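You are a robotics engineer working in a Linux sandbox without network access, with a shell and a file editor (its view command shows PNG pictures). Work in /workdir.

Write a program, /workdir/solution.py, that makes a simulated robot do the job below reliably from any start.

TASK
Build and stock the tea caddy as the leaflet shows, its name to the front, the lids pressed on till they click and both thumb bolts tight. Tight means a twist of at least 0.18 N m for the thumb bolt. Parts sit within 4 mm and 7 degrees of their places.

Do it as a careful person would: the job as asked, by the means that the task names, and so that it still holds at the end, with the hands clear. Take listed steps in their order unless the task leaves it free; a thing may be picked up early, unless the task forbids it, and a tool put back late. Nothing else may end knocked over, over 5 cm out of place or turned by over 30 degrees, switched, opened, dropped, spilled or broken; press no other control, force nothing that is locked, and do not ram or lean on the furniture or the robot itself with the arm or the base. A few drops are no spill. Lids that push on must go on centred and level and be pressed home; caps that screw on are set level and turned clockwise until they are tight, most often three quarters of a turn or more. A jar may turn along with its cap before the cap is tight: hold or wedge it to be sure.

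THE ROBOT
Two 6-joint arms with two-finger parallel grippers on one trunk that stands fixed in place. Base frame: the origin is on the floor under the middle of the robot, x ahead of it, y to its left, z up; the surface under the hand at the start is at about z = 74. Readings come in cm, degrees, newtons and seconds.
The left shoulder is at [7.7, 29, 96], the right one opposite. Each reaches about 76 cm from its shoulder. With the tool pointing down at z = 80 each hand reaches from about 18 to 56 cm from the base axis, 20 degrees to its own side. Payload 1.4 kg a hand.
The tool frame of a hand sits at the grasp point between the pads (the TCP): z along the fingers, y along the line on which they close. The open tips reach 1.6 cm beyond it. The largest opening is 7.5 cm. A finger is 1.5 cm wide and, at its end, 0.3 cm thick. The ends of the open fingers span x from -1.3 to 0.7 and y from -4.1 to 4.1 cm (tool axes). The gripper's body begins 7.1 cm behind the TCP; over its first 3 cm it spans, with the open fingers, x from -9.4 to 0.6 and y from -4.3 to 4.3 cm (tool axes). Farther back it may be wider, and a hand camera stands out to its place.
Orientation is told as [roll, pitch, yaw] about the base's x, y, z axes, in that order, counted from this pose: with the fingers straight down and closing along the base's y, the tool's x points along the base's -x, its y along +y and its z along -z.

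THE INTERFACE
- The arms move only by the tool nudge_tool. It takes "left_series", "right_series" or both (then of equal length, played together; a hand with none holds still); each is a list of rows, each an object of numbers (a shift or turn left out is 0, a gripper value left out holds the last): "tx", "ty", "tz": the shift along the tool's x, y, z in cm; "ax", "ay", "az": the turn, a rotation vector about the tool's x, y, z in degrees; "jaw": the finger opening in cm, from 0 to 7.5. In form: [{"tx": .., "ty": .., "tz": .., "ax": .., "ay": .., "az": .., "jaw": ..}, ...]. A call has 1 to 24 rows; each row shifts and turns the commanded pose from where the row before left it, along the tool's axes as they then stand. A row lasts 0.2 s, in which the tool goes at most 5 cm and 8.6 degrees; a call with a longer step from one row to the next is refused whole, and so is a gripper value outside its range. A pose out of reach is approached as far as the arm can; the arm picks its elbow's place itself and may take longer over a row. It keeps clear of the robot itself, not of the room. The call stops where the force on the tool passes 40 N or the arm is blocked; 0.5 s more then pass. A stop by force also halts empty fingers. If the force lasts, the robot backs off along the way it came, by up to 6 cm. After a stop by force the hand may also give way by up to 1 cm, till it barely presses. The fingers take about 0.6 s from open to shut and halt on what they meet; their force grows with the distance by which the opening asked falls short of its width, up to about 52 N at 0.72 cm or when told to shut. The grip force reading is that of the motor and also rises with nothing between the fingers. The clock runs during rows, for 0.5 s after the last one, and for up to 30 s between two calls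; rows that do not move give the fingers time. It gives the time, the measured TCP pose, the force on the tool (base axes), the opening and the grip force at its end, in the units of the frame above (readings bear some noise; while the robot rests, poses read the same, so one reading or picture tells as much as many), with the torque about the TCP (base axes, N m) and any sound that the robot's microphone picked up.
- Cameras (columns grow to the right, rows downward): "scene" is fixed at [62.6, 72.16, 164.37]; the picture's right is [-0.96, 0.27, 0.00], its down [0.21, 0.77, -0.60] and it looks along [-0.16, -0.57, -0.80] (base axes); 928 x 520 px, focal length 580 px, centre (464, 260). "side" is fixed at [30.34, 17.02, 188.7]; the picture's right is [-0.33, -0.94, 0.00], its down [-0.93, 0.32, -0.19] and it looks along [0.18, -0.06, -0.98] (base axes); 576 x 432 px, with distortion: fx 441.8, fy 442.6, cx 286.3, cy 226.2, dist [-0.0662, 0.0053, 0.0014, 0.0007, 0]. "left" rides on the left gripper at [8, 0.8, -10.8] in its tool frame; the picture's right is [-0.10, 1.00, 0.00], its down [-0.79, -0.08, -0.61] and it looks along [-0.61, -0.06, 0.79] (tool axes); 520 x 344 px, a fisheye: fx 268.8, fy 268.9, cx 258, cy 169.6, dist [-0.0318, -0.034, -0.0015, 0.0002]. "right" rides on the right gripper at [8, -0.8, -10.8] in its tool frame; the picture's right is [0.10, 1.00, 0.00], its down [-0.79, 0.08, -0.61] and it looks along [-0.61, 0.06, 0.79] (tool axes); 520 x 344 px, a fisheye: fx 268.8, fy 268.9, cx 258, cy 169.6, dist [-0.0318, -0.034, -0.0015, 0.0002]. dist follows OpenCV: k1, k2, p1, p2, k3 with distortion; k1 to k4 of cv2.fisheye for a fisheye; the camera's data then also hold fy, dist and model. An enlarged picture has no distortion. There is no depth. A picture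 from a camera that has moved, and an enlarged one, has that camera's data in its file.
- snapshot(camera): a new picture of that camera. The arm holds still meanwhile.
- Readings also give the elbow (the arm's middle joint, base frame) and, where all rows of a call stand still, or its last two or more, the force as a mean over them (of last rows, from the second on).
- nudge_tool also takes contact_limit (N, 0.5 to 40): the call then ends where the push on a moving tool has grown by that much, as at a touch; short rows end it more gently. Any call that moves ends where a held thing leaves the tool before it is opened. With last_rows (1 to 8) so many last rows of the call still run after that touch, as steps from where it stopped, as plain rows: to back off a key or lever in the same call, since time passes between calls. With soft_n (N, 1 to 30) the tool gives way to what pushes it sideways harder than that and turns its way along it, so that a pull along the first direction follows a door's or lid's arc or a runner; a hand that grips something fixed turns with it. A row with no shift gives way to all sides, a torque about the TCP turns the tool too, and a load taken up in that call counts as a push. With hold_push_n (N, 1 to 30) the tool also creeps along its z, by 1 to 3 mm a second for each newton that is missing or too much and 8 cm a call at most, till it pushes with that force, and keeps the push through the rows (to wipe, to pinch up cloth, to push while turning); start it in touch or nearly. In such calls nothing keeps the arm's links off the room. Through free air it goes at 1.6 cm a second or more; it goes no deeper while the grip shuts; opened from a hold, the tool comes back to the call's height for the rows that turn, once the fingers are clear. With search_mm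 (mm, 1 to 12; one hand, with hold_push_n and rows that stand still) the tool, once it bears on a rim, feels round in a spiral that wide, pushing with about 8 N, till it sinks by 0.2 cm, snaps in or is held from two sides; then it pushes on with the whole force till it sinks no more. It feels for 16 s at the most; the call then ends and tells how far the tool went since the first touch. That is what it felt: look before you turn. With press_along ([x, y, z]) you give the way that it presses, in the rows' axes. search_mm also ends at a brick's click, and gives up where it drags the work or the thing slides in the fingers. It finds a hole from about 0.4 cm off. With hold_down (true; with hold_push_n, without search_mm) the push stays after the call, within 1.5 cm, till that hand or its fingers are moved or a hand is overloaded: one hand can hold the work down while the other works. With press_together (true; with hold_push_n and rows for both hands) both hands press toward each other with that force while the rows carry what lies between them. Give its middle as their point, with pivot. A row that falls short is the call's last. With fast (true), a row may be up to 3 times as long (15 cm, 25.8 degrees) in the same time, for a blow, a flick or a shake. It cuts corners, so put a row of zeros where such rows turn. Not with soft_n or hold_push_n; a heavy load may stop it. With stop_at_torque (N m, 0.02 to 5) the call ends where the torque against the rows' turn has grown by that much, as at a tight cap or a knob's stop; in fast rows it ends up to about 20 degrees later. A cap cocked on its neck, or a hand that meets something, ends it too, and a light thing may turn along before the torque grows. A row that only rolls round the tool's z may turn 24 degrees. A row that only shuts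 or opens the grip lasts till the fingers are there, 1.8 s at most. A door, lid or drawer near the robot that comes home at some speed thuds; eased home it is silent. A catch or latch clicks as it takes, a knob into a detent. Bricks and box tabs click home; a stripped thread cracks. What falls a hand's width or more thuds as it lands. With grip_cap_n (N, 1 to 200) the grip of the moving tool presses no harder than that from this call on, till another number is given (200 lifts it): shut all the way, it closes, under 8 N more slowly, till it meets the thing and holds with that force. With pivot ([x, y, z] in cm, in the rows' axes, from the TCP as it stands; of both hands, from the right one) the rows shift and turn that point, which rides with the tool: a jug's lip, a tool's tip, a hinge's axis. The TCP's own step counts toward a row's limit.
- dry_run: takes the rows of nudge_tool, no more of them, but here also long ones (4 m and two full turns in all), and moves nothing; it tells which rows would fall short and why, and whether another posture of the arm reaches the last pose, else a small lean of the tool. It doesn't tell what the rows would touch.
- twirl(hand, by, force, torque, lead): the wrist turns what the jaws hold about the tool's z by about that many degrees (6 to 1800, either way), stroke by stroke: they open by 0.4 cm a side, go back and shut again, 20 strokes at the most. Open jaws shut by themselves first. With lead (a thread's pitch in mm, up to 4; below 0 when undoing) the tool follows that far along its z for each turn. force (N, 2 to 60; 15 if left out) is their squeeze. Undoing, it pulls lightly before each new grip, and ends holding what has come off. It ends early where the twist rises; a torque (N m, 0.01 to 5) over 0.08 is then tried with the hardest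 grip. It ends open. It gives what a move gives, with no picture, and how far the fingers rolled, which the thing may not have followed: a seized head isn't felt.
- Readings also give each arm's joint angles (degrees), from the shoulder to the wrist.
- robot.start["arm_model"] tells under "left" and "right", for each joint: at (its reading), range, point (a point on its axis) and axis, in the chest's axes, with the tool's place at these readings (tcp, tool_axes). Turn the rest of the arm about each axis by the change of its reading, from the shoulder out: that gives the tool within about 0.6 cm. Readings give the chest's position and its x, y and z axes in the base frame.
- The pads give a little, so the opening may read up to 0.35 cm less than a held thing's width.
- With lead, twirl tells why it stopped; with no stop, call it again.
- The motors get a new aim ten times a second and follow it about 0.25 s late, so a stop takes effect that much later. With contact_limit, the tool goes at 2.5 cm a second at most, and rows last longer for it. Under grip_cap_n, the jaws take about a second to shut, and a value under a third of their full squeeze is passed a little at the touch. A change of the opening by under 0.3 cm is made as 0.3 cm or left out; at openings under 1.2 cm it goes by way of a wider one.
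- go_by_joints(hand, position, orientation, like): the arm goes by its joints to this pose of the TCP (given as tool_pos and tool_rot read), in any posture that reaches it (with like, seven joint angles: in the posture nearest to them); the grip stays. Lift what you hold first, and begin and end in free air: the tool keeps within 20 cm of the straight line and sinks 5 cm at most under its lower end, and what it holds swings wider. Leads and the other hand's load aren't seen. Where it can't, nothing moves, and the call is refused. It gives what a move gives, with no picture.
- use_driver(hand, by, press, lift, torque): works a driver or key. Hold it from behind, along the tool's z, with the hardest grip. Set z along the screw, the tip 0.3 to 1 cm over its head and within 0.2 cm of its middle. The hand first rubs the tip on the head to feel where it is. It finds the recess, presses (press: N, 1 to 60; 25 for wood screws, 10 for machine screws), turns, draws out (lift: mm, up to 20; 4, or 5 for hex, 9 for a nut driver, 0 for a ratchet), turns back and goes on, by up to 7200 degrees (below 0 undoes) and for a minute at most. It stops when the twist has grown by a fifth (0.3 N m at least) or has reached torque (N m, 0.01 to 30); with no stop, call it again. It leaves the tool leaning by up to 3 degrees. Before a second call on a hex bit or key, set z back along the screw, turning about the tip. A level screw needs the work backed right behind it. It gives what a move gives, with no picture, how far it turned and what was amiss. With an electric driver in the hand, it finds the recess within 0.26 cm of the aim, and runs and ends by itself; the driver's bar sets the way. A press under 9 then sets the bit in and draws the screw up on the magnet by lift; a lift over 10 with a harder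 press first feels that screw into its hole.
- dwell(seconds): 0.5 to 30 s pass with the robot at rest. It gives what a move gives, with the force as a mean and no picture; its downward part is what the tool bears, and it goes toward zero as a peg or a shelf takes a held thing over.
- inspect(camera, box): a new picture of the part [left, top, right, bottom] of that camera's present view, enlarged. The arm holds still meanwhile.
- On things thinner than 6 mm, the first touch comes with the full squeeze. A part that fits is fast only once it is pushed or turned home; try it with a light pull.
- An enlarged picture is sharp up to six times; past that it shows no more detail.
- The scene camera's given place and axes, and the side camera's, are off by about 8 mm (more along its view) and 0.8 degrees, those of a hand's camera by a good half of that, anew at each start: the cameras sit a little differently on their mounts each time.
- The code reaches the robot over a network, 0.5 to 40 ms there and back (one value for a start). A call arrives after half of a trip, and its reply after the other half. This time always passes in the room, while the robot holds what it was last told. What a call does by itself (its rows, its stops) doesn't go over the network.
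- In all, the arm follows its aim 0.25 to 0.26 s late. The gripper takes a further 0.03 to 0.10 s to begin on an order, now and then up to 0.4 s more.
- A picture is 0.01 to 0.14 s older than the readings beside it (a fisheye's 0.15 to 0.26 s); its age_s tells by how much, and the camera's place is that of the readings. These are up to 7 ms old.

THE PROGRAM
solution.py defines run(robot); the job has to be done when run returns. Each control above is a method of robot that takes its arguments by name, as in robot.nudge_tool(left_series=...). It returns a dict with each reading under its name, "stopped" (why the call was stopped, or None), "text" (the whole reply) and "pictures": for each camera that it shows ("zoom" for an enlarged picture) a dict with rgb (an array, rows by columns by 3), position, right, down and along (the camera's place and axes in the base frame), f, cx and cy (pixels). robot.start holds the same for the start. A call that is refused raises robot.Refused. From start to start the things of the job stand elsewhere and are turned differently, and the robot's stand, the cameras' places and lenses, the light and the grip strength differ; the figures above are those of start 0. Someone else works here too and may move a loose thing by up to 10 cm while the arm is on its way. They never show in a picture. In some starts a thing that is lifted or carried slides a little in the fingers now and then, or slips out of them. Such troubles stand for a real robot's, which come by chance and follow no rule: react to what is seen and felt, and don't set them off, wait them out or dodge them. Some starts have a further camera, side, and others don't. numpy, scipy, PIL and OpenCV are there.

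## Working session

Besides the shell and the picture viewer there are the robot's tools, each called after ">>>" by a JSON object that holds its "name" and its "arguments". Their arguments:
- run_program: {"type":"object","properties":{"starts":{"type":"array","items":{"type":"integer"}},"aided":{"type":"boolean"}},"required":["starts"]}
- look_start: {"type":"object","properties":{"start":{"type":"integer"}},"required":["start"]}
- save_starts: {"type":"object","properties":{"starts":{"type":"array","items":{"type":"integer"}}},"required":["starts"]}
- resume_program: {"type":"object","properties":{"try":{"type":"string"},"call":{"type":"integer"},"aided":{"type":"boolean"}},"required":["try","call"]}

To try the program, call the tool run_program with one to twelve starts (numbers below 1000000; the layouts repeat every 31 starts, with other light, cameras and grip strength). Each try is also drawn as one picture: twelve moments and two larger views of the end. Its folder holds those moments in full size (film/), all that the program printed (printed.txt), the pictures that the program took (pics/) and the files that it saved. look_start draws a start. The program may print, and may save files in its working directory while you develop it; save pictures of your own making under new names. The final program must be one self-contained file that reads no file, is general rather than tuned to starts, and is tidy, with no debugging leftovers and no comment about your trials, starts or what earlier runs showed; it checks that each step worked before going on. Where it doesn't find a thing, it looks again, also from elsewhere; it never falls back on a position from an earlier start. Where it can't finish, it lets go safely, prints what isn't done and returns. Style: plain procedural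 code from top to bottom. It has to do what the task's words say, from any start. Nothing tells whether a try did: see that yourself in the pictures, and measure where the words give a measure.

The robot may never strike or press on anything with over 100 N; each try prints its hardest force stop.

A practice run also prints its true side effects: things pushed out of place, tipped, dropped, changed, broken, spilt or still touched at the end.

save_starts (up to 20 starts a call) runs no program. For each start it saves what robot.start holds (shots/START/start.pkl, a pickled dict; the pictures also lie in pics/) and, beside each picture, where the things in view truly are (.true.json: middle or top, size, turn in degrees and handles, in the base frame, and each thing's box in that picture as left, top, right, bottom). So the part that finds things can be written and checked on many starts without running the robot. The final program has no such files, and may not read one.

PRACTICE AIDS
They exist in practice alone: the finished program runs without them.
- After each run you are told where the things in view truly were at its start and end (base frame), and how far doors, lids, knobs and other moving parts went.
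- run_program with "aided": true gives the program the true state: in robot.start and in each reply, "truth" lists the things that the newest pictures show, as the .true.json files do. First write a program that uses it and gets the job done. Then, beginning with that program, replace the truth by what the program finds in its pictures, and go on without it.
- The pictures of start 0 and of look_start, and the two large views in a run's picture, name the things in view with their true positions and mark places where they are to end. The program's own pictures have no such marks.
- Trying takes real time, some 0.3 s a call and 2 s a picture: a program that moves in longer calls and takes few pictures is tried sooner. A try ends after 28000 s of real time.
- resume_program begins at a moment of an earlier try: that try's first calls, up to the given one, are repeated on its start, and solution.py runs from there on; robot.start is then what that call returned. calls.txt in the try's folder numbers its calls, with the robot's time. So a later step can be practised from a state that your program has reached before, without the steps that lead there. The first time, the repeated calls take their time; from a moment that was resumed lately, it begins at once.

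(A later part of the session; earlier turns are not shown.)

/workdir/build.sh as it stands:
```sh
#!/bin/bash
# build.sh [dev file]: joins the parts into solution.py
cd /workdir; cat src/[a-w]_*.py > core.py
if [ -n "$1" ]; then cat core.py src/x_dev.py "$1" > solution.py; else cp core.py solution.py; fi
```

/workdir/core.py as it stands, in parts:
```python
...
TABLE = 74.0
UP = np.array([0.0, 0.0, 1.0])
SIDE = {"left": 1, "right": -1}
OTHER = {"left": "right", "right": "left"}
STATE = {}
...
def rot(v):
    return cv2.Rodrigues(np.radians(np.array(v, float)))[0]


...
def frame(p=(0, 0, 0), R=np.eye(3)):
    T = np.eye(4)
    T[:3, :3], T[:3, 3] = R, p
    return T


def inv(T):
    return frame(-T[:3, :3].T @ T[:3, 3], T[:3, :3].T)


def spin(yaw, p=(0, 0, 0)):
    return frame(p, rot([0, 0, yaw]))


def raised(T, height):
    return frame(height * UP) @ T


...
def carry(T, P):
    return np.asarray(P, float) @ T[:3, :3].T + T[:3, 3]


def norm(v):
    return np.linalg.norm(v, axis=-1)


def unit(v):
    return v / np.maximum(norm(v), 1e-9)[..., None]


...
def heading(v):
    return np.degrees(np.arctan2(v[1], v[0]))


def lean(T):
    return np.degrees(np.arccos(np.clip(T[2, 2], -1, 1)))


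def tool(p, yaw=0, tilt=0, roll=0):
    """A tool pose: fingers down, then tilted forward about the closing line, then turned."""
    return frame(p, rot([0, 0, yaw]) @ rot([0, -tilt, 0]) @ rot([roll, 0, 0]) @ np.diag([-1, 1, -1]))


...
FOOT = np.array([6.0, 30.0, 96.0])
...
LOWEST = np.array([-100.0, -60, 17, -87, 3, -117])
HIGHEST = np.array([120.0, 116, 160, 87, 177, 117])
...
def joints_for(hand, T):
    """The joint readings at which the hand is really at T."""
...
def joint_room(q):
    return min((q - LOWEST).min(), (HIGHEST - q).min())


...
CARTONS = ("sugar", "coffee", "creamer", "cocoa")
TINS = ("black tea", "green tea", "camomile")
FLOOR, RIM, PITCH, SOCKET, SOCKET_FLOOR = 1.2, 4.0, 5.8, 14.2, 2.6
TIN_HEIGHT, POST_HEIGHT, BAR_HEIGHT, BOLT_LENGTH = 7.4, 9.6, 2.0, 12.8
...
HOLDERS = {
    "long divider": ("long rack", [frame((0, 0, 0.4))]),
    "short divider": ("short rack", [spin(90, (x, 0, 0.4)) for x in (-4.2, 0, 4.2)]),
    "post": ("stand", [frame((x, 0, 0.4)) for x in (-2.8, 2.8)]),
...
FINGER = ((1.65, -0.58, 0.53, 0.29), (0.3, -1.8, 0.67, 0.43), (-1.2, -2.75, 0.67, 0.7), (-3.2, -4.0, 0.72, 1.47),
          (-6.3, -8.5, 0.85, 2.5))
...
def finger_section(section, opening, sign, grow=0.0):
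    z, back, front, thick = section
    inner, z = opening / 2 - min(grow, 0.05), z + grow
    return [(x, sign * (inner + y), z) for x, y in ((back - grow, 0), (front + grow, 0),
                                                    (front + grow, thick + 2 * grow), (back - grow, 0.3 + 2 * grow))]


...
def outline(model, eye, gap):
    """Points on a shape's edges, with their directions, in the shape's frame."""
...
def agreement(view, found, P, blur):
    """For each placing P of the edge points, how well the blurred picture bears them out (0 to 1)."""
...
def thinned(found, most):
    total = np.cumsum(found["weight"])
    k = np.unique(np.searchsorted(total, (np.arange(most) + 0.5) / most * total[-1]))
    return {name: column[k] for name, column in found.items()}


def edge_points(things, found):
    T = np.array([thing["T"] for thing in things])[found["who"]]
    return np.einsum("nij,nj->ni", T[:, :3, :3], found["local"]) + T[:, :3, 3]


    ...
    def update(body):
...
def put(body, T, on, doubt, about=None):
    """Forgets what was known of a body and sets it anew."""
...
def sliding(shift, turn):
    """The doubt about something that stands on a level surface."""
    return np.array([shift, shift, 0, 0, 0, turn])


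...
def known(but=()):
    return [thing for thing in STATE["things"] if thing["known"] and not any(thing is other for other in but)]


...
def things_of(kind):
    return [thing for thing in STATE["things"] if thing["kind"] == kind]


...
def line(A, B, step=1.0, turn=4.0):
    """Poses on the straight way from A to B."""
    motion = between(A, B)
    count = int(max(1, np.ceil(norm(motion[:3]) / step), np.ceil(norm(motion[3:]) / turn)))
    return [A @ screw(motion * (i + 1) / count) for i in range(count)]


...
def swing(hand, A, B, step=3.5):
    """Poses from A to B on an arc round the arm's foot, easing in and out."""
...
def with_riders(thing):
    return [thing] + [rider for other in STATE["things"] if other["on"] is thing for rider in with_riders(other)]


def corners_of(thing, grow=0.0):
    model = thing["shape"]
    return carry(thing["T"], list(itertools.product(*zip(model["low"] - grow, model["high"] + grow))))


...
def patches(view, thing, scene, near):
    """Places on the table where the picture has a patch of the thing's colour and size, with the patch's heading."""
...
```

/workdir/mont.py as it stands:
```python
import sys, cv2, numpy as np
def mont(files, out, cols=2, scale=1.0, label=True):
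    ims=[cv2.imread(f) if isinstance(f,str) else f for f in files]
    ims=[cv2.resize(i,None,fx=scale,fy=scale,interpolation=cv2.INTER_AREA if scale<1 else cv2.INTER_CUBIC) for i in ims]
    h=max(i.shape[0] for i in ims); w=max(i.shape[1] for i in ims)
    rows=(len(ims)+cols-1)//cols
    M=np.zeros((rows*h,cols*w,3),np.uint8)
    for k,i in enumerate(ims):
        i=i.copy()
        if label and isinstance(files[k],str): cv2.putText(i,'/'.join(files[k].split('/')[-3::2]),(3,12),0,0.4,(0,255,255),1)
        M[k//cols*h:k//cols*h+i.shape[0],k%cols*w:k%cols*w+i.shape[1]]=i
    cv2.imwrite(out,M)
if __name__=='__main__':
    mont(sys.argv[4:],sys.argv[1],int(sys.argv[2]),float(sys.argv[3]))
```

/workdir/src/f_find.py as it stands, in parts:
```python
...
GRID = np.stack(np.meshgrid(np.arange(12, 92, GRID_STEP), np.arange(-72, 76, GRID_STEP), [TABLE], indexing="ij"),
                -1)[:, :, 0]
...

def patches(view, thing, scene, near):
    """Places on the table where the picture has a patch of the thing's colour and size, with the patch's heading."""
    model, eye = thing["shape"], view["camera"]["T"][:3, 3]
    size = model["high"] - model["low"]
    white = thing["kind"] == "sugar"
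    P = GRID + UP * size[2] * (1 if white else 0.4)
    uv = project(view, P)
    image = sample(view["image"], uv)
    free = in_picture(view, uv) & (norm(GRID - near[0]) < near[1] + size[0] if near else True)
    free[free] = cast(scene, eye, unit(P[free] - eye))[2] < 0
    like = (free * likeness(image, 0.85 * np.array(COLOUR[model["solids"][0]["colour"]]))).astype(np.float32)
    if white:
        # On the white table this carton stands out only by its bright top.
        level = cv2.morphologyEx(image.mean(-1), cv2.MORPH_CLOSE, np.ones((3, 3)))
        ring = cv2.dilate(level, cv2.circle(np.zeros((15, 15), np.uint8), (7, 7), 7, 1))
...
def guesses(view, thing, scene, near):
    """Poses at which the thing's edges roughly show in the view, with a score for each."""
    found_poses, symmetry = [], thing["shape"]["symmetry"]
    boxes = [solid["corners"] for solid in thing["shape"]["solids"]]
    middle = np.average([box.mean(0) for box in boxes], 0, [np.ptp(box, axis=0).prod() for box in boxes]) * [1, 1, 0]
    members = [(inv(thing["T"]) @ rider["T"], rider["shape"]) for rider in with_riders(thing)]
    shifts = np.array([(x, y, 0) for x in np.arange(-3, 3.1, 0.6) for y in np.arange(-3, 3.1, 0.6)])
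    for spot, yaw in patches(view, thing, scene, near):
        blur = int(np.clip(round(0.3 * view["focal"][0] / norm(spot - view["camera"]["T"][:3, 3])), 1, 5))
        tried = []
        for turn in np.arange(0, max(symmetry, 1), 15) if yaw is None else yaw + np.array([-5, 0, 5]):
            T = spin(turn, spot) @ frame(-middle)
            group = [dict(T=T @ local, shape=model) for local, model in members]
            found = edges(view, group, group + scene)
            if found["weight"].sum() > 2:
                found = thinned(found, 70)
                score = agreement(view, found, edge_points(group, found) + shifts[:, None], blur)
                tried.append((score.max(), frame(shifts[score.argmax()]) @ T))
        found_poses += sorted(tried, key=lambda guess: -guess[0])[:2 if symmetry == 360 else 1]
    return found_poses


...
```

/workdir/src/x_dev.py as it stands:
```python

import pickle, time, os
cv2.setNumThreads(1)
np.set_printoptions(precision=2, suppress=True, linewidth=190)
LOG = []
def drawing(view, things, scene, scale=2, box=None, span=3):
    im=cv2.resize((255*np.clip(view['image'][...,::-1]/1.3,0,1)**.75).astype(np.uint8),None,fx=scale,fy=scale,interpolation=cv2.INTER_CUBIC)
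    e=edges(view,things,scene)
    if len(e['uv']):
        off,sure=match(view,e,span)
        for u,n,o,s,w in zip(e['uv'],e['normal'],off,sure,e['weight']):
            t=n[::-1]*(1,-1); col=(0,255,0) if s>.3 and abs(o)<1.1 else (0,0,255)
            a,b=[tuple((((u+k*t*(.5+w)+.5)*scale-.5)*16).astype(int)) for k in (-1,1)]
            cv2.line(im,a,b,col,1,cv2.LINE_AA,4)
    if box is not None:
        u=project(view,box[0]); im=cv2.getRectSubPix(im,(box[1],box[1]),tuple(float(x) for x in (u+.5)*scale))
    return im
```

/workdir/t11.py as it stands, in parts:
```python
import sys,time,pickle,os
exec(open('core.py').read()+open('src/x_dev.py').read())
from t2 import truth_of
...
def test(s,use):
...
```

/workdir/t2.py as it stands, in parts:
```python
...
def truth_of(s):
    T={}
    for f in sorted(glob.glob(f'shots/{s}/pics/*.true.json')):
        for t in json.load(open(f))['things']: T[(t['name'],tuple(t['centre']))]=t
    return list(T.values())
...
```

View /workdir/tmp/a.png

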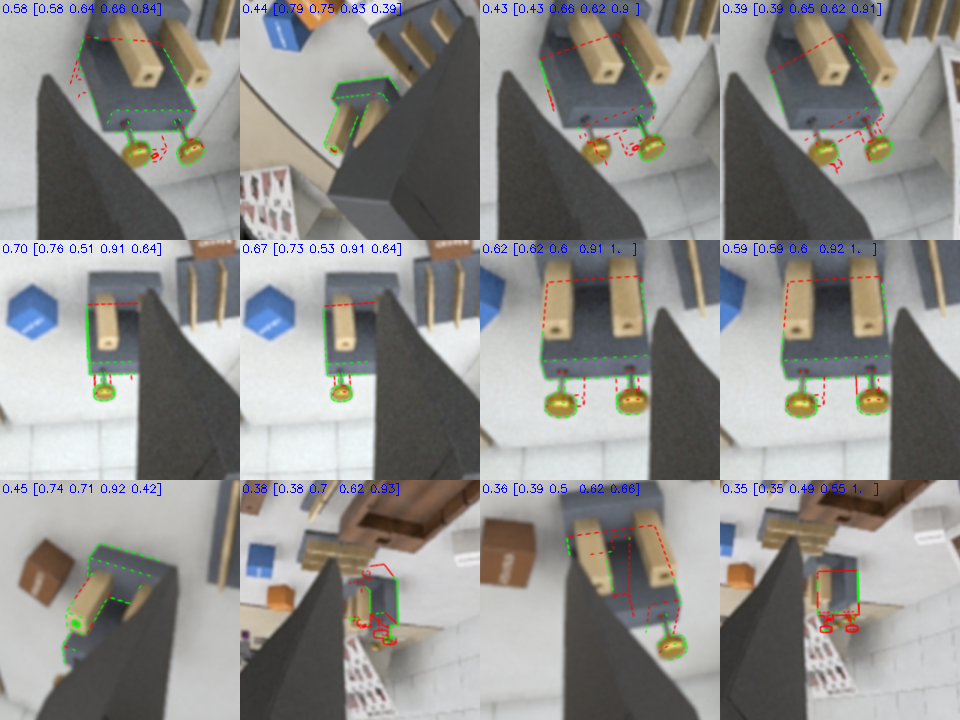

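```bash
cd /workdir; export OMP_NUM_THREADS=1
python3 - <<'E'
p='/workdir/src/f_find.py'; s=open(p).read()
old=s[s.index('            if found["weight"].sum() > 2:'):s.index('    return found_poses')]
new='''            amount = found["weight"].sum()
            if amount > 2:
                found = thinned(found, 70)
                score = agreement(view, found, edge_points(group, found) + shifts[:, None], blur)
                tried.append((score.max(), amount, frame(shifts[score.argmax()]) @ T))
        tried.sort(key=lambda guess: -guess[0] * guess[1] ** 0.5)
        found_poses += [(score, T) for score, _, T in tried[:2 if symmetry == 360 else 1]]
'''
s=s.replace(old,new)
open(p,'w').write(s)
E
./build.sh; (python3 t11.py left,right,scene 1 3 5 > tmp/o1 & python3 t11.py left,right,scene 6 13 18 > tmp/o2; wait); cat tmp/o1 tmp/o2 | grep -E "stand|dev|^[0-9]"
```

```text
1
  tray 0.90 long  0.77 [short rack [0.21 0.21 0.47 0.74 0.98]] [stand [0.39 0.39 0.71 0.57 0.97]] [beaker [0.69 0.69 0.53 0.94 1.  ]] lid 0.80 [lid [0.57 0.78 0.33 0.94 1.  ]]  15s
  [stand [0.44 0.79 0.75 0.83 0.39]] lid 0.79 [lid [0.65 0.9  0.32 0.91 1.  ]]  22s
  [stand [0.58 0.58 0.64 0.66 0.84]]  27s
  dev 54.0 ['stand', 'post', 'post', 'bolt', 'bolt']
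3
  tray 0.89 [stand [0.7  0.76 0.51 0.91 0.64]] [beaker [0.59 0.87 0.3  0.86 1.  ]] [lid [0.63 0.74 0.38 0.85 1.  ]]  14s
  dev 0.4 []
5
  dev 0.5 []
6
  tray 0.84 sc:-1.00 [bar [0.33 0.34 0.45 0.68 0.78]] [long rack [0.38 0.51 0.34 0.73 0.81]] stand 0.73 [beaker [0.52 0.53 0.44 0.94 1.  ]] [coffee [0.63 0.63 0.54 0.65 0.8 ]] [sugar [0.55 0.55 0.79 0.9  1.  ]] [lid [0.58 0.67 0.39 0.96 1.  ]]  11s
  dev 10.8 ['lid']
13
  tray 0.82 [stand [0.58 0.58 0.51 0.88 0.71]] [lid [0.63 0.77 0.37 0.79 1.  ]]  13s
  dev 0.4 []
18
  tray 0.86 bar 0.77 [stand [0.42 0.64 0.75 0.54 0.47]] lid 0.77  13s
  [stand [0.42 0.42 0.56 0.82 0.95]]  20s
  [stand [0.45 0.74 0.71 0.92 0.42]]  25s
  [stand [0.36 0.39 0.5  0.62 0.66]]  29s
  dev 60.7 ['stand', 'post', 'post', 'bolt', 'bolt']
```

```bash
cd /workdir; export OMP_NUM_THREADS=1
cat > t16.py <<'E'
from t11 import *
import t11
_g=t11.guesses
def g(view,thing,scene,near):
    r=_g(view,thing,scene,near)
    if thing['kind']=='stand':
        print('   patches',[p[:2].round().tolist() for p,_ in patches(view,thing,scene,near) if norm(p[:2]-TR)<15],'G',[(round(s,2),(T[:2,3]-TR).round().tolist(),round(heading(T[:,0]))) for s,T in r if norm(T[:2,3]-TR)<15], 'others',[round(s,2) for s,T in r if norm(T[:2,3]-TR)>=15])
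    return r
t11.guesses=g
for s in (1,18):
    P=[t for t in truth_of(s) if 'post' in t['name']]; TR=np.mean([t['centre'][:2] for t in P],0); print(TR,P[0]['yaw'])
    test(s,['right'] if 0 else ['left','right','scene'])
E
python3 t16.py | grep -v "patches \[\]" | cut -c1-230
```

```text
[ 51.15 -20.35] -101.0
1
  no tray
   patches [[64.0, -18.0]] G [(np.float64(0.37), [14.0, 3.0], 120), (np.float64(0.28), [7.0, -1.0], -60)] others [np.float64(0.32), np.float64(0.24), np.float64(0.25), np.float64(0.19), np.float64(0.31), np.float64(0.24), np.float
  tray 0.90 long  0.77 [short rack [0.21 0.21 0.47 0.74 0.98]] [stand [0.39 0.39 0.71 0.57 0.97]] [beaker [0.69 0.69 0.53 0.94 1.  ]] lid 0.80 [lid [0.57 0.78 0.33 0.94 1.  ]]  15s
   patches [[46.0, -17.0], [50.0, -18.0], [45.0, -21.0]] G [(np.float64(0.18), [-4.0, 4.0], -150), (np.float64(0.18), [-3.0, 4.0], 165), (np.float64(0.25), [-2.0, 1.0], -105), (np.float64(0.22), [-2.0, 1.0], -60), (np.float64(0.15
  [stand [0.44 0.79 0.75 0.83 0.39]] lid 0.79 [lid [0.65 0.9  0.32 0.91 1.  ]]  23s
   patches [[62.0, -20.0], [61.0, -24.0], [63.0, -16.0], [50.0, -24.0]] G [(np.float64(0.36), [12.0, -1.0], 105), (np.float64(0.34), [13.0, 1.0], 120), (np.float64(0.25), [12.0, 3.0], -150), (np.float64(0.39), [12.0, -5.0], 120), 
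  [stand [0.58 0.58 0.64 0.66 0.84]]  27s
  dev 54.0 ['stand', 'post', 'post', 'bolt', 'bolt']
[ 52.95 -29.5 ] -89.0
18
   patches [[50.0, -29.0], [47.0, -32.0], [51.0, -33.0]] G [(np.float64(0.16), [-4.0, -6.0], 0), (np.float64(0.16), [4.0, -2.0], 60), (np.float64(0.18), [-3.0, -6.0], 0), (np.float64(0.15), [-9.0, -7.0], -45), (np.float64(0.29), [
   patches [[55.0, -25.0]] G [(np.float64(0.36), [2.0, -0.0], -30), (np.float64(0.31), [2.0, -1.0], -15)] others [np.float64(0.53), np.float64(0.38), np.float64(0.19), np.float64(0.14), np.float64(0.31), np.float64(0.18), np.float
  tray 0.86 bar 0.77 [stand [0.42 0.64 0.75 0.54 0.47]] lid 0.77  14s
   patches [[55.0, -22.0]] G [(np.float64(0.31), [4.0, 10.0], 120), (np.float64(0.4), [0.0, 2.0], -45), (np.float64(0.26), [9.0, -9.0], -150), (np.float64(0.3), [8.0, -6.0], -150)] others [np.float64(0.27), np.float64(0.35), np.fl
   patches [[66.0, -27.0], [50.0, -33.0]] G [(np.float64(0.3), [12.0, -1.0], 15), (np.float64(0.33), [14.0, 1.0], 105), (np.float64(0.21), [13.0, 4.0], -150), (np.float64(0.21), [-0.0, -7.0], 30), (np.float64(0.19), [-2.0, -7.0], 
   patches [[62.0, -23.0], [62.0, -27.0], [61.0, -19.0], [63.0, -37.0], [63.0, -31.0]] G [(np.float64(0.25), [10.0, 8.0], 120), (np.float64(0.28), [9.0, 6.0], 30), (np.float64(0.35), [13.0, -0.0], 90), (np.float64(0.19), [12.0, 2.
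  [stand [0.42 0.42 0.56 0.82 0.95]]  21s
   patches [[48.0, -25.0], [52.0, -25.0], [47.0, -29.0]] G [(np.float64(0.21), [0.0, 5.0], 105), (np.float64(0.19), [-5.0, 6.0], -135), (np.float64(0.3), [-2.0, 3.0], -105), (np.float64(0.25), [-1.0, 0.0], -60), (np.float64(0.23),
   patches [[50.0, -33.0], [47.0, -30.0], [54.0, -33.0]] G [(np.float64(0.19), [4.0, -5.0], 75), (np.float64(0.24), [3.0, -6.0], 60), (np.float64(0.17), [0.0, -0.0], 105), (np.float64(0.13), [-5.0, -5.0], -30), (np.float64(0.36), 
  [stand [0.45 0.74 0.71 0.92 0.42]]  25s
   patches [[65.0, -26.0], [50.0, -31.0]] G [(np.float64(0.33), [9.0, -3.0], 0), (np.float64(0.34), [12.0, 3.0], 120), (np.float64(0.19), [-1.0, 2.0], -165), (np.float64(0.19), [1.0, -6.0], 15), (np.float64(0.3), [12.0, 4.0], -165
  [stand [0.36 0.39 0.5  0.62 0.66]]  29s
  dev 60.7 ['stand', 'post', 'post', 'bolt', 'bolt']
```

```bash
cd /workdir; export OMP_NUM_THREADS=1
python3 - <<'E'
p='/workdir/src/f_find.py'; s=open(p).read()
s=s.replace('''def patches(view''','''def mark_of(thing):
    """The point of a thing round which a picture shows most of its colour."""
    height = thing["shape"]["high"][2]
    return np.array({"stand": (0, 5.5, 0.75 * height), "sugar": (0, 0, height)}.get(thing["kind"], (0, 0, 0.4 * height)))


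def patches(view''')
s=s.replace('''    P = GRID + UP * size[2] * (1 if white else 0.4)
''','''    P = GRID + UP * mark_of(thing)[2]
''')
old=s[s.index('    boxes = [solid'):s.index('    members = ')]
s=s.replace(old,'')
s=s.replace('frame(-middle)\n            group','frame(mark_of(thing) * [-1, -1, 0])\n            group')
s=s.replace("np.arange(-3, 3.1, 0.6) for y in np.arange(-3, 3.1, 0.6)","np.arange(-3.6, 3.7, 0.6) for y in np.arange(-3.6, 3.7, 0.6)")
open(p,'w').write(s)
E
./build.sh; (python3 t11.py left,right,scene 1 3 5 0 2 4 > tmp/o1 & python3 t11.py left,right,scene 6 13 18 8 10 14 > tmp/o2; wait); cat tmp/o1 tmp/o2 | grep -oE "\[stand[^]]*\]|stand 0...|dev.*|^[0-9]+" | tr '\n' ' '
```

```text
1 dev 0.9 [] 3 dev 0.4 [] 5 dev 0.5 [] 0 dev 0.4 [] 2 [stand [0.59 0.59 0.54 0.82 0.96] dev 0.4 [] 4 dev 0.4 [] 6 dev 0.6 ['lid'] 13 dev 0.5 [] 18 [stand [0.32 0.52 0.81 0.54 0.44] dev 0.5 [] 8 dev 0.5 [] 10 dev 0.7 [] 14 dev 0.9 [] 
```

```bash
cd /workdir; export OMP_NUM_THREADS=1
cat > src/g_plan.py <<'E'
# ---------------------------------------------------------------- planning grips and routes

# For each part: its width between the fingers, how low on it the fingertips go, and the places along it to hold.
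GRIPS = {"long divider": (0.5, 1.1, (0, -3, 3, -6, 6, -9, 9)), "short divider": (0.5, 1.1, (-2.6, 2.6, -3.4, 3.4)),
         "lid": (1.8, 1.05, (0,)), "post": (2.2, 7.2, (0,)), "bar": (3.4, 0.45, (0, -3, 3, -6, 6, -9, 9)),
         "bolt": (2.6, BOLT_LENGTH - 0.3, (0,)), **{kind: (5.1, 3.1, (0,)) for kind in CARTONS},
         **{kind: (5.1, 5.4, (0,)) for kind in TINS + ("beaker",)}}
PAD = np.array([-0.2, 0, 0.8])
HOVER = 0.7


def grip_pose(tilt, along, tips):
    """The hand's pose in a part's frame."""
    G = tool((along, 0, 0), 0, tilt) @ frame(-PAD)
    return raised(G, tips - carry(G, [p for s in FINGER[:4] for p in finger_section(s, 0, 1)])[:, 2].min())


def gripper_points(opening):
    """Points on the gripper, each with the room that it needs round it."""
    points = []
    for z in np.r_[1.65:-3.2:-0.45, -3.2:-6.4:-1.0]:
        back, front, thick = [np.interp(-z, [-s[0] for s in FINGER], [s[i] for s in FINGER]) for i in (1, 2, 3)]
        room = 0.08 + 0.06 * (1.65 - z)
        for part in np.linspace(0, 1, int((front - back) / (0.4 + room)) + 2):
            points += [(back + part * (front - back), sign * (opening / 2 + y), z, room)
                       for sign in (-1, 1) for y in (0, 0.3 + part * (thick - 0.3))]
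    points += [(x, y, z, 1.0) for x in np.linspace(-9.4, 0.6, 7) for y in np.linspace(-4.3, 4.3, 6) for z in (-7.1, -9)]
    points += [(x, y, z, 2.4) for x, z in ((8, -10.8), (8, -12.5), (4, -12.5)) for y in (-0.8, 0.8)]
    return np.array(points + [(-4.4, 0, -13, 5.5), (-4.4, 0, -17, 5.5)])


def clearance(poses, points, scene):
    """The least room, up to 2.5 cm, between the points (carried through the poses) and the table or the things."""
    P, room = np.vstack([carry(T, points[:, :3]) for T in poses]), np.tile(points[:, 3], len(poses))
    least = min(2.5, (P[:, 2] - TABLE - room).min())
    for thing in scene:
        Q, model = carry(inv(thing["T"]), P), thing["shape"]
        near = np.maximum(model["low"] - Q, Q - model["high"]).max(1) - room < least
        for solid in model["solids"] if near.any() else ():
            gap = (Q[near] @ solid["normals"].T - solid["limits"]).max(1)
            if solid["radius"]:
                gap = np.maximum(gap, norm(Q[near, :2] - solid["centre"]) - solid["radius"])
            least = min(least, (gap - room[near]).min())
    return least


def strain(hand, T):
    """How awkward a pose is for the arm; infinite if it is out of reach or nearly so."""
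    q = joints_for(hand, T)
    room = np.minimum(q - LOWEST, HIGHEST - q) * [1, 1, 0.45, 1, 1, 1]
    return (4 / room ** 1.5).sum() * 3 + abs(q[5]) / 300 if room.min() > 3 else np.inf


def stance(hand, poses, rise, opening, scene):
    """The best of these hand poses to come down on from rise above, with its cost."""
    options = [(strain(hand, T), T) for T in poses]
    options = [(max(cost, strain(hand, raised(T, rise))), T) for cost, T in options if cost < np.inf]
    points, best = gripper_points(opening), (np.inf, None)
    for cost, T in sorted(options, key=lambda option: option[0]):
        if cost >= best[0]:
            break
        if clearance([raised(T, height) for height in (0, 1, 2.5, rise)], points, scene) > 0:
            cost += 0.6 * max(0, 1 - clearance([raised(T, 2)], points, scene))
            best = min(best, (cost, T), key=lambda option: option[0])
    return best


def alike(thing, T):
    """The poses that come to the same for this thing."""
    return [T @ spin(turn) for turn in range(0, 360, thing["shape"]["symmetry"] or 15)]


def nearby(T, but):
    return [thing for thing in known(but) if np.min(norm(corners_of(thing) - T[:3, 3])) < 34]


def pick_stance(hand, thing, T, sunk, G):
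    width, tips, _ = GRIPS[thing["kind"]]
    rise = max(sunk + 1.5, thing["shape"]["high"][2] - tips + 1.5)
    return stance(hand, [pose @ G for pose in alike(thing, T)], rise, min(width + 2, 7.5),
                  nearby(T, [thing]) + [dict(T=T, shape=thing["shape"])])


def place_stance(hand, thing, T, sunk, G):
    """Like stance, but it may let go of a part a little early where the fingers have no room; gives that too."""
    for early in (0, 0.6, 1.2, 1.7) if sunk > 2 and thing["kind"] in CARTONS + TINS + ("beaker",) else (0,):
        cost, H = stance(hand, [raised(pose, early) @ G for pose in alike(thing, T)], sunk + HOVER + 1 - early,
                         GRIPS[thing["kind"]][0] + 0.5, nearby(T, [thing]))
        if H is not None:
            return cost + 0.5 * early, H, early
    return np.inf, None, 0


def plan_move(thing, start, end):
    """The cheapest way to take a thing in one go from start to end, each a (pose, depth): cost, hand, grip pose."""
    _, tips, places = GRIPS[thing["kind"]]
    best = (np.inf, None, None)
    grips = sorted((abs(tilt - 10) / 35 + abs(along) / 9, tilt, along) for tilt in range(-30, 50, 5) for along in places)
    for cost, tilt, along in grips:
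        G = grip_pose(tilt, along, tips)
        for hand in STATE["hands"].values():
            foot = FOOT * [1, SIDE[hand["side"]], 1]
            if cost < best[0] and max(norm((T[:3, 3] - foot)[:2]) for T, _ in (start, end)) < 70 + abs(along):
                taking, H = pick_stance(hand, thing, *start, G)
                if cost + taking < best[0]:
                    total = cost + taking + place_stance(hand, thing, *end, G)[0]
                    best = min(best, (total, hand, H), key=lambda option: option[0])
    return best


def free_spots(thing, goal):
    """Free places on the table to put a thing down for the other hand, the handiest first."""
    others = known([thing])
    front, back = min(corners_of(other)[:, 0].min() for other in others), things_of("tray")[0]["T"][0, 3]
    spots = np.array([(x, y, TABLE) for x in np.arange(min(front, STATE["front"]) + 3.5, back + 6, 2)
                      for y in np.arange(-36, 37, 2)])
    room = np.full(len(spots), 9.0)
    for other in others:
        Q, model = carry(inv(other["T"]), spots), other["shape"]
        room = np.minimum(room, norm((Q - np.clip(Q, model["low"], model["high"]))[:, :2]))
    far = np.maximum(*[norm((spots - FOOT * [1, sign, 1])[:, :2]) for sign in (-1, 1)])
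    merit = np.where(room > thing["shape"]["high"][0] + 2.2, room - 0.8 * np.maximum(far - 46, 0), -np.inf)
    chosen = []
    while len(chosen) < 6 and merit.max() > -np.inf:
        chosen.append(spots[merit.argmax()])
        merit[norm(spots - chosen[-1]) < 5] = -np.inf
    return chosen


def within_reach(hand, T, most_x=np.inf):
    """The pose drawn in toward the arm's foot as far as it has to be."""
    inward = unit((FOOT * [1, SIDE[hand["side"]], 1] - T[:3, 3]) * [1, 1, 0])
    for pull in range(30):
        drawn = frame(pull * inward) @ T
        if drawn[0, 3] < most_x and joint_room(joints_for(hand, drawn)) > 2:
            return drawn
    return T


def route(hand, goal):
    """The lowest way to the goal that is clear: up, round in front of the leaflet, and down."""
    held, start = hand["holds"], hand["T"]
    points = gripper_points(hand["opening"])
    if held:
        surface = carry(held["local"], outline(held["shape"], np.array([50.0, 0, 0]), 0.8)[0])
        points = np.r_[points, np.c_[surface, np.full(len(surface), 0.3)]]
    scene = known(with_riders(held) if held else ()) + [STATE["hands"][OTHER[hand["side"]]]]
    tray = things_of("tray")[0]
    most_x = tray["T"][0, 3] + 9 if tray["known"] else np.inf
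    best = (-np.inf, None)
    for height in np.arange(min(start[2, 3], goal[2, 3]), 114, 2):
        above = [raised(T, max(0, height - T[2, 3])) for T in (start, goal)]
        ends = [within_reach(hand, T) for T in above]
        inner = [within_reach(hand, T, most_x) for T in ends]
        across = (line(ends[0], inner[0], 3) + [within_reach(hand, T, most_x) for T in swing(hand, *inner)]
                  + line(inner[1], ends[1], 3))
        up, down = line(start, ends[0], 2) + ends[:1], ends[1:] + line(ends[1], goal, 2)
        if min(joint_room(joints_for(hand, T)) for T in across) > 0:
            room = min(clearance(ends[:1] + across, points, scene), clearance(up + down, points, scene) + 1.6)
            best = max(best, (room, up + across + down), key=lambda option: option[0])
            if room > 1.3:
                break
    return best[1]


E
cat > t17.py <<'E'
from t11 import *
for s in sys.argv[1:]:
    test(int(s),['left','right','scene'])
    S={k:v for k,v in STATE.items() if k!='robot'}
    for c in S['cameras'].values(): c['whole']['slopes']={}
    pickle.dump(S,open(f'tmp/S{s}.pkl','wb'))
E
./build.sh; (python3 t17.py 1 3 5 0 2 4 > tmp/o1 & python3 t17.py 6 13 18 8 10 14 > tmp/o2; wait); ls -la tmp/S0.pkl
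cat > t18.py <<'E'
import sys,time,pickle,os
exec(open('core.py').read()+open('src/x_dev.py').read())
def seats():
    tray=things_of('tray')[0]; cell=lambda i,y: frame(((i-1.5)*PITCH,y,FLOOR))
    L=[(things_of('long divider')[0],tray,frame((0,0,FLOOR)),2.8,.6)]
    L+=[(t,tray,spin(90,(x,0,FLOOR)),2.8,.6) for t,x in zip(things_of('short divider'),(-PITCH,0,PITCH))]
    L+=[(things_of(k)[0],tray,cell(i,-2.9),2.8,0) for i,k in enumerate(CARTONS)]
    L+=[(things_of(k)[0],tray,cell(i,2.9),2.8,0) for i,k in enumerate(TINS+('beaker',))]
    L+=[(t,things_of(k)[0],frame((0,0,TIN_HEIGHT-.6)),.6,0) for t,k in zip(things_of('lid'),TINS) if t['known']]
    L+=[(t,tray,frame((x,0,SOCKET_FLOOR)),1.4,2.6) for t,x in zip(things_of('post'),(-SOCKET,SOCKET))]
    L+=[(things_of('bar')[0],tray,frame((0,0,12.2)),.5,0)]
    L+=[(t,tray,frame((x,0,2.6)),11.6,9.6) for t,x in zip(things_of('bolt'),(-SOCKET,SOCKET))]
    return L
for s in sys.argv[1:]:
    STATE.clear(); STATE.update(pickle.load(open(f'tmp/S{s}.pkl','rb'))); STATE['front']=99
    STATE['front']=min(corners_of(t)[:,0].min() for t in known())
    tray=things_of('tray')[0]
    if tray['T'][1,0]>0: put(tray,tray['T']@spin(180),None,sliding(.1,.1))
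    msg=s+': '; t0=time.time()
    for th,on,local,sunk,s0 in seats():
        goal=on['T']@local; c,h,H=plan_move(th,(th['T'],s0),(goal,sunk)); msg+=th['kind'][:3]
        if h: msg+='%s%.1f/%d '%(h['side'][0].upper(),c,lean(H@frame(R=rot([180,0,0]))))
        elif th['kind']=='bolt':
            mid=(tray['T']@frame((SOCKET,0,2.6)),11.6); msg+='[%.1f %.1f] '%(plan_move(th,(th['T'],s0),mid)[0],plan_move(th,mid,(goal,sunk))[0])
        elif 'divider' in th['kind']: msg+='[NO] '
        else:
            o=[(plan_move(th,(th['T'],s0),(spin(0,p),0))[0]+plan_move(th,(spin(0,p),0),(goal,sunk))[0],p) for p in free_spots(th,goal)[:3]]
            c,p=min(o,key=lambda a:a[0]) if o else (-1,np.zeros(3)); msg+='[%.1f@%d,%d] '%(c,p[0],p[1])
        put(th,goal,on,sliding(.1,.1))
    print(msg,'%.0fs'%(time.time()-t0),flush=True)
E
(python3 t18.py 0 1 2 3 4 5 > tmp/o1 & python3 t18.py 6 8 10 13 14 18 > tmp/o2; wait); cat tmp/o1 tmp/o2
```

```text
-rw-r--r-- 1 agent agent 27138663 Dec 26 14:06 tmp/S0.pkl
0: lonL1.5/19 sho[NO] shoR2.0/40 shoR1.7/29 sug[2.9@32,26] cofL1.5/35 cre[inf@32,-22] cocL1.6/29 blaL0.9/19 greL2.1/45 camL1.5/25 beaL1.4/35 lidL1.1/19 lidL1.0/25 lidL1.1/25 pos[1.7@36,-8] posR1.4/29 barL2.0/35 bol[1.6 inf] bolR1.6/45  9s
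1: lonL1.0/10 shoL1.8/29 shoL1.4/19 shoL1.2/14 sugL0.6/10 cofL1.3/19 creL1.7/35 cocL1.1/14 blaL1.3/35 greL0.7/10 camL0.7/10 beaL0.9/14 lidL0.7/10 lidL0.6/10 lidL0.5/10 pos[1.4@26,-2] posR1.3/25 barL1.9/0 bol[1.4 1.2] bolR1.4/40  7s
2: lonL1.0/10 shoR1.5/25 shoR1.1/14 shoR0.9/10 sugR1.7/45 cofR1.2/19 cre[inf@27,-10] cocR0.7/10 blaL1.2/35 greL1.2/29 camL2.0/25 beaL1.3/29 lidL0.8/10 lidR1.2/35 lidL1.2/25 pos[1.5@27,-4] posR0.9/14 barL2.1/40 bol[1.2 2.1] bolR1.3/35  8s
3: lonR1.2/19 shoR1.6/25 shoR1.1/14 shoR0.9/10 sugL1.7/40 cofR1.1/19 creR1.1/14 cocR0.9/10 blaL0.9/19 greL1.3/29 camL1.4/29 beaL2.3/40 lidR1.4/40 lidL1.2/25 lidR1.2/29 pos[2.0@31,16] posR0.7/10 barR1.7/25 bol[1.2 inf] bolR1.2/35  8s
4: lonL0.9/10 shoL3.4/35 shoL2.0/35 shoR1.6/25 sugL0.9/14 cofL1.2/19 cre[2.2@36,-6] cocL1.2/19 blaL0.6/10 greL0.6/10 camL0.7/10 beaL0.9/14 lidL0.9/10 lidL0.9/4 lidL0.6/10 pos[1.5@36,-6] posR1.0/14 barL1.0/10 bol[1.3 1.2] bolR1.3/35  7s
5: lonL0.8/10 shoR1.5/25 shoR1.0/10 shoR0.9/10 sugR1.4/25 cofR2.5/10 creR0.7/10 cocL1.1/25 blaL0.5/10 greL0.7/10 camL1.0/19 beaL1.0/19 lidR1.5/45 lidL0.8/10 lidL1.3/10 posR1.9/45 posR0.9/14 barL1.0/10 bol[1.4 1.5] bolR1.4/40  5s
6: lonR0.8/10 shoR1.9/29 shoR1.0/10 shoR0.9/10 sugR1.4/29 cofL1.6/35 creR0.9/10 cocR1.0/10 blaL0.5/10 greR1.2/29 camL0.8/14 beaL1.2/19 lidL1.1/4 lidL0.6/10 posR2.1/40 posR0.6/10 barL0.9/10 bolR2.8/45 bolR0.9/25  5s
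8: lonL1.2/14 shoR2.6/35 shoR1.6/29 shoR1.4/25 sugR2.5/45 cofR1.9/40 creL1.6/29 cocR1.4/19 blaL0.7/14 greL1.5/40 camL1.2/25 beaL1.4/35 lidL0.7/14 lidL1.4/19 lidL1.1/25 pos[2.3@41,-14] posR1.1/25 barL1.6/25 bol[1.5 2.2] bolR1.5/45  8s
10: lonL1.1/10 sho[NO] sho[NO] shoL1.9/35 sugL0.5/10 cofL1.5/25 creL2.2/45 cocL1.4/29 blaL3.3/45 greL1.2/25 camL1.1/19 beaL1.0/19 lidL0.7/14 lidL0.6/14 lidL0.8/14 pos[2.2@39,0] posR1.6/35 barL1.5/10 bol[1.7 1.3] bolR1.6/45  6s
13: lonL1.6/19 sho[NO] sho[NO] shoR1.9/35 sugL0.6/10 cof[2.3@33,-2] creL2.7/45 cocL1.3/25 blaL1.7/45 greL1.3/25 camL1.3/29 bea[inf@33,-6] lidL0.8/19 lidL1.0/19 lidL1.2/25 pos[1.7@33,-6] posR1.6/35 barL2.4/19 bol[1.7 1.8] bolR1.7/45  12s
14: lonL1.0/10 sho[NO] shoR1.8/29 shoR1.4/19 sugL1.1/19 cofL1.0/10 cre[inf@26,-14] cocR1.4/14 blaL0.5/10 gre[inf@26,-14] camL0.8/14 beaL1.5/40 lidL0.7/10 lidL0.5/10 lidL0.7/14 pos[1.4@34,-6] posR0.9/19 barL1.2/10 bol[1.3 1.5] bolR1.3/35  10s
18: lonL0.9/10 shoR2.8/35 shoR1.6/25 shoR1.2/10 sugR1.7/45 cofR1.8/29 creL1.4/29 cocR0.9/10 blaL1.1/25 greL2.1/45 camL0.8/10 beaL1.0/19 lidL1.0/4 lidL0.6/10 lidL0.6/10 pos[1.4@32,-8] posR0.8/14 barL1.1/10 bol[1.2 1.4] bolR1.2/35  7s
```

```bash
cd /workdir; export OMP_NUM_THREADS=1
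sed -i 's/range(-30, 50, 5)/range(-30, 70, 5)/; s/< 70 + abs(along)/< 74 + abs(along)/' src/g_plan.py; ./build.sh
python3 - <<'E'
s=open('/workdir/t18.py').read()
s=s.replace("elif 'divider' in th['kind']: msg+='[NO] '","""elif 'divider' in th['kind']:
            msg+='['+' '.join('%.1f+%.1f'%(plan_move(th,(th['T'],s0),(tray['T']@spin(90,(x,0,FLOOR)),2.8))[0],plan_move(th,(tray['T']@spin(90,(x,0,FLOOR)),2.8),(goal,sunk))[0]) for x in (0,PITCH) if x>local[0,3])+'] '""")
s=s.replace("msg+='[%.1f@%d,%d] '%(c,p[0],p[1])","msg+='[%.1f@%d,%d%s] '%(c,p[0],p[1],th['T'][:2,3].round() if c>99 else '')")
s=s.replace("if h: msg+=","if h and c<2.2: msg=msg[:-3]\n        elif h: msg+=")
open('/workdir/t18.py','w').write(s)
E
(python3 t18.py 0 1 2 3 4 5 > tmp/o1 & python3 t18.py 6 8 10 13 14 18 > tmp/o2; wait); cat tmp/o1 tmp/o2
```

```text
0: sho[2.0+1.1 1.6+1.3] sugR3.9/59 cre[inf@32,-22[ 81. -29.]] pos[1.7@36,-8] bol[1.6 1.7]  12s
1: posL2.8/54 bolL4.5/65  6s
2: cre[inf@27,-10[ 71. -36.]]  7s
3:  8s
4: shoL3.4/35 creL3.5/54 pos[1.5@36,-6] bol[1.3 1.2]  7s
5: cofR2.5/10  5s
6:  5s
8: shoR2.6/35 pos[2.3@41,-14] bolR2.4/65  8s
10: sho[inf+0.8 inf+0.8] sho[inf+0.9] creR2.2/50 pos[2.2@39,0] bol[1.6 1.3]  8s
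13: sho[inf+1.0 2.1+1.2] sho[1.8+1.2] cofR2.8/54 creL2.5/50 beaL2.9/59 posL2.5/65 barL2.4/19 bol[1.6 1.7]  10s
14: sho[1.8+0.9 1.5+0.9] cre[inf@26,-14[ 67. -24.]] posL5.3/65 bol[1.3 1.5]  9s
18: shoR2.8/35 pos[1.4@32,-8] bolR2.3/65  7s
```

```bash
cd /workdir; export OMP_NUM_THREADS=1
cat > t19.py <<'E'
import sys,time,pickle,os
exec(open('core.py').read()+open('src/x_dev.py').read())
for s,kind,n,sunk in ((2,'creamer',0,0),(14,'creamer',0,0),(10,'short divider',0,.6),(10,'short divider',1,.6),(10,'short divider',2,.6)):
    STATE.clear(); STATE.update(pickle.load(open(f'tmp/S{s}.pkl','rb'))); STATE['front']=99
    STATE['front']=min(corners_of(t)[:,0].min() for t in known())
    th=things_of(kind)[n]; h=STATE['hands']['right']; print(s,th['T'][:3,3],heading(th['T'][:,0]),[p[:2].round().tolist() for p in free_spots(th,None)] if not sunk else things_of('tray')[0]['T'][:2,3])
    print([(t['kind'],t['T'][:2,3].round().tolist()) for t in known([th]) if norm(t['T'][:3,3]-th['T'][:3,3])<19])
    for along in GRIPS[kind][2][:1]:
      for tilt in range(20,66,5):
        G=grip_pose(tilt,along,GRIPS[kind][1]); r=[]
        for P in alike(th,th['T']):
            c=strain(h,P@G)
            if c<99:
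                pts=gripper_points(GRIPS[kind][0]+2); gaps=[(clearance([P@G],pts,[t]),t['kind']) for t in known()]
                r.append('%.1f %.2f %s'%(c,*min(gaps)))
        print('  ',tilt,r,end='')
    print()
E
python3 t19.py
```

```text
2 [ 71.33 -35.89  74.  ] 80.80541906240053 [[28.0, -10.0], [28.0, -4.0], [28.0, 2.0], [28.0, 8.0], [34.0, -14.0], [36.0, -20.0]]
[('bolt', [56.0, -39.0]), ('bolt', [56.0, -45.0]), ('sugar', [69.0, -26.0])]
   20 []   25 []   30 []   35 []   40 []   45 ['0.8 -0.21 stand']   50 ['0.3 -0.22 short divider']   55 ['0.2 -1.27 short divider']   60 ['0.2 -1.49 short divider']   65 ['0.2 -1.81 short rack']
14 [ 67.18 -23.56  74.  ] 17.999090041391195 [[35.0, -6.0], [27.0, -32.0], [31.0, -36.0], [41.0, -26.0], [37.0, -36.0], [41.0, -32.0]]
[('short divider', [51.0, -16.0]), ('post', [48.0, -22.0]), ('bolt', [54.0, -23.0]), ('bolt', [54.0, -29.0])]
   20 []   25 []   30 ['1.4 -2.25 stand']   35 ['0.4 -3.29 stand']   40 ['0.3 -3.64 stand']   45 ['0.2 -3.88 stand']   50 ['0.2 -3.77 stand']   55 ['0.2 -3.72 stand']   60 ['0.2 -3.78 stand']   65 ['0.2 -4.15 bolt']
10 [ 59.35 -11.47  74.4 ] 176.6085227933949 [52.31 19.15]
[('short divider', [60.0, -7.0]), ('short divider', [60.0, -3.0]), ('short rack', [60.0, -7.0]), ('stand', [59.0, -23.0]), ('post', [60.0, -20.0]), ('post', [57.0, -25.0]), ('bolt', [65.0, -23.0]), ('bolt', [62.0, -28.0]), ('coffee', [45.0, -8.0]), ('creamer', [48.0, -20.0])]
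   20 ['0.3 0.42 short rack']   25 ['0.3 0.42 short rack']   30 ['0.2 0.42 short rack']   35 ['0.2 0.41 coffee']   40 ['0.2 -0.76 coffee']   45 ['0.2 -1.98 coffee']   50 ['0.2 -2.40 coffee']   55 ['0.3 -2.35 coffee']   60 ['0.3 -2.41 coffee']   65 ['0.3 -2.66 coffee']
10 [59.6  -7.28 74.4 ] 176.6085227933949 [52.31 19.15]
[('short divider', [59.0, -11.0]), ('short divider', [60.0, -3.0]), ('short rack', [60.0, -7.0]), ('stand', [59.0, -23.0]), ('post', [60.0, -20.0]), ('post', [57.0, -25.0]), ('bolt', [65.0, -23.0]), ('coffee', [45.0, -8.0]), ('creamer', [48.0, -20.0])]
   20 ['0.5 0.42 short rack']   25 ['0.3 0.42 short rack']   30 ['0.3 0.42 short rack']   35 ['0.3 0.41 coffee']   40 ['0.2 -0.76 coffee']   45 ['0.2 -1.98 coffee']   50 ['0.2 -2.28 coffee']   55 ['0.3 -2.23 coffee']   60 ['0.3 -2.29 coffee']   65 ['0.3 -2.60 coffee']
10 [59.85 -3.09 74.4 ] 176.6085227933949 [52.31 19.15]
[('short divider', [59.0, -11.0]), ('short divider', [60.0, -7.0]), ('short rack', [60.0, -7.0]), ('post', [60.0, -20.0]), ('coffee', [45.0, -8.0])]
   20 []   25 ['0.5 0.42 short rack']   30 ['0.4 0.42 short rack']   35 ['0.3 0.41 coffee']   40 ['0.3 -0.37 coffee']   45 ['0.3 -0.44 coffee']   50 ['0.2 -0.45 coffee']   55 ['0.2 -0.46 coffee']   60 ['0.3 -1.14 bar']   65 ['0.3 -2.41 bar']
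```

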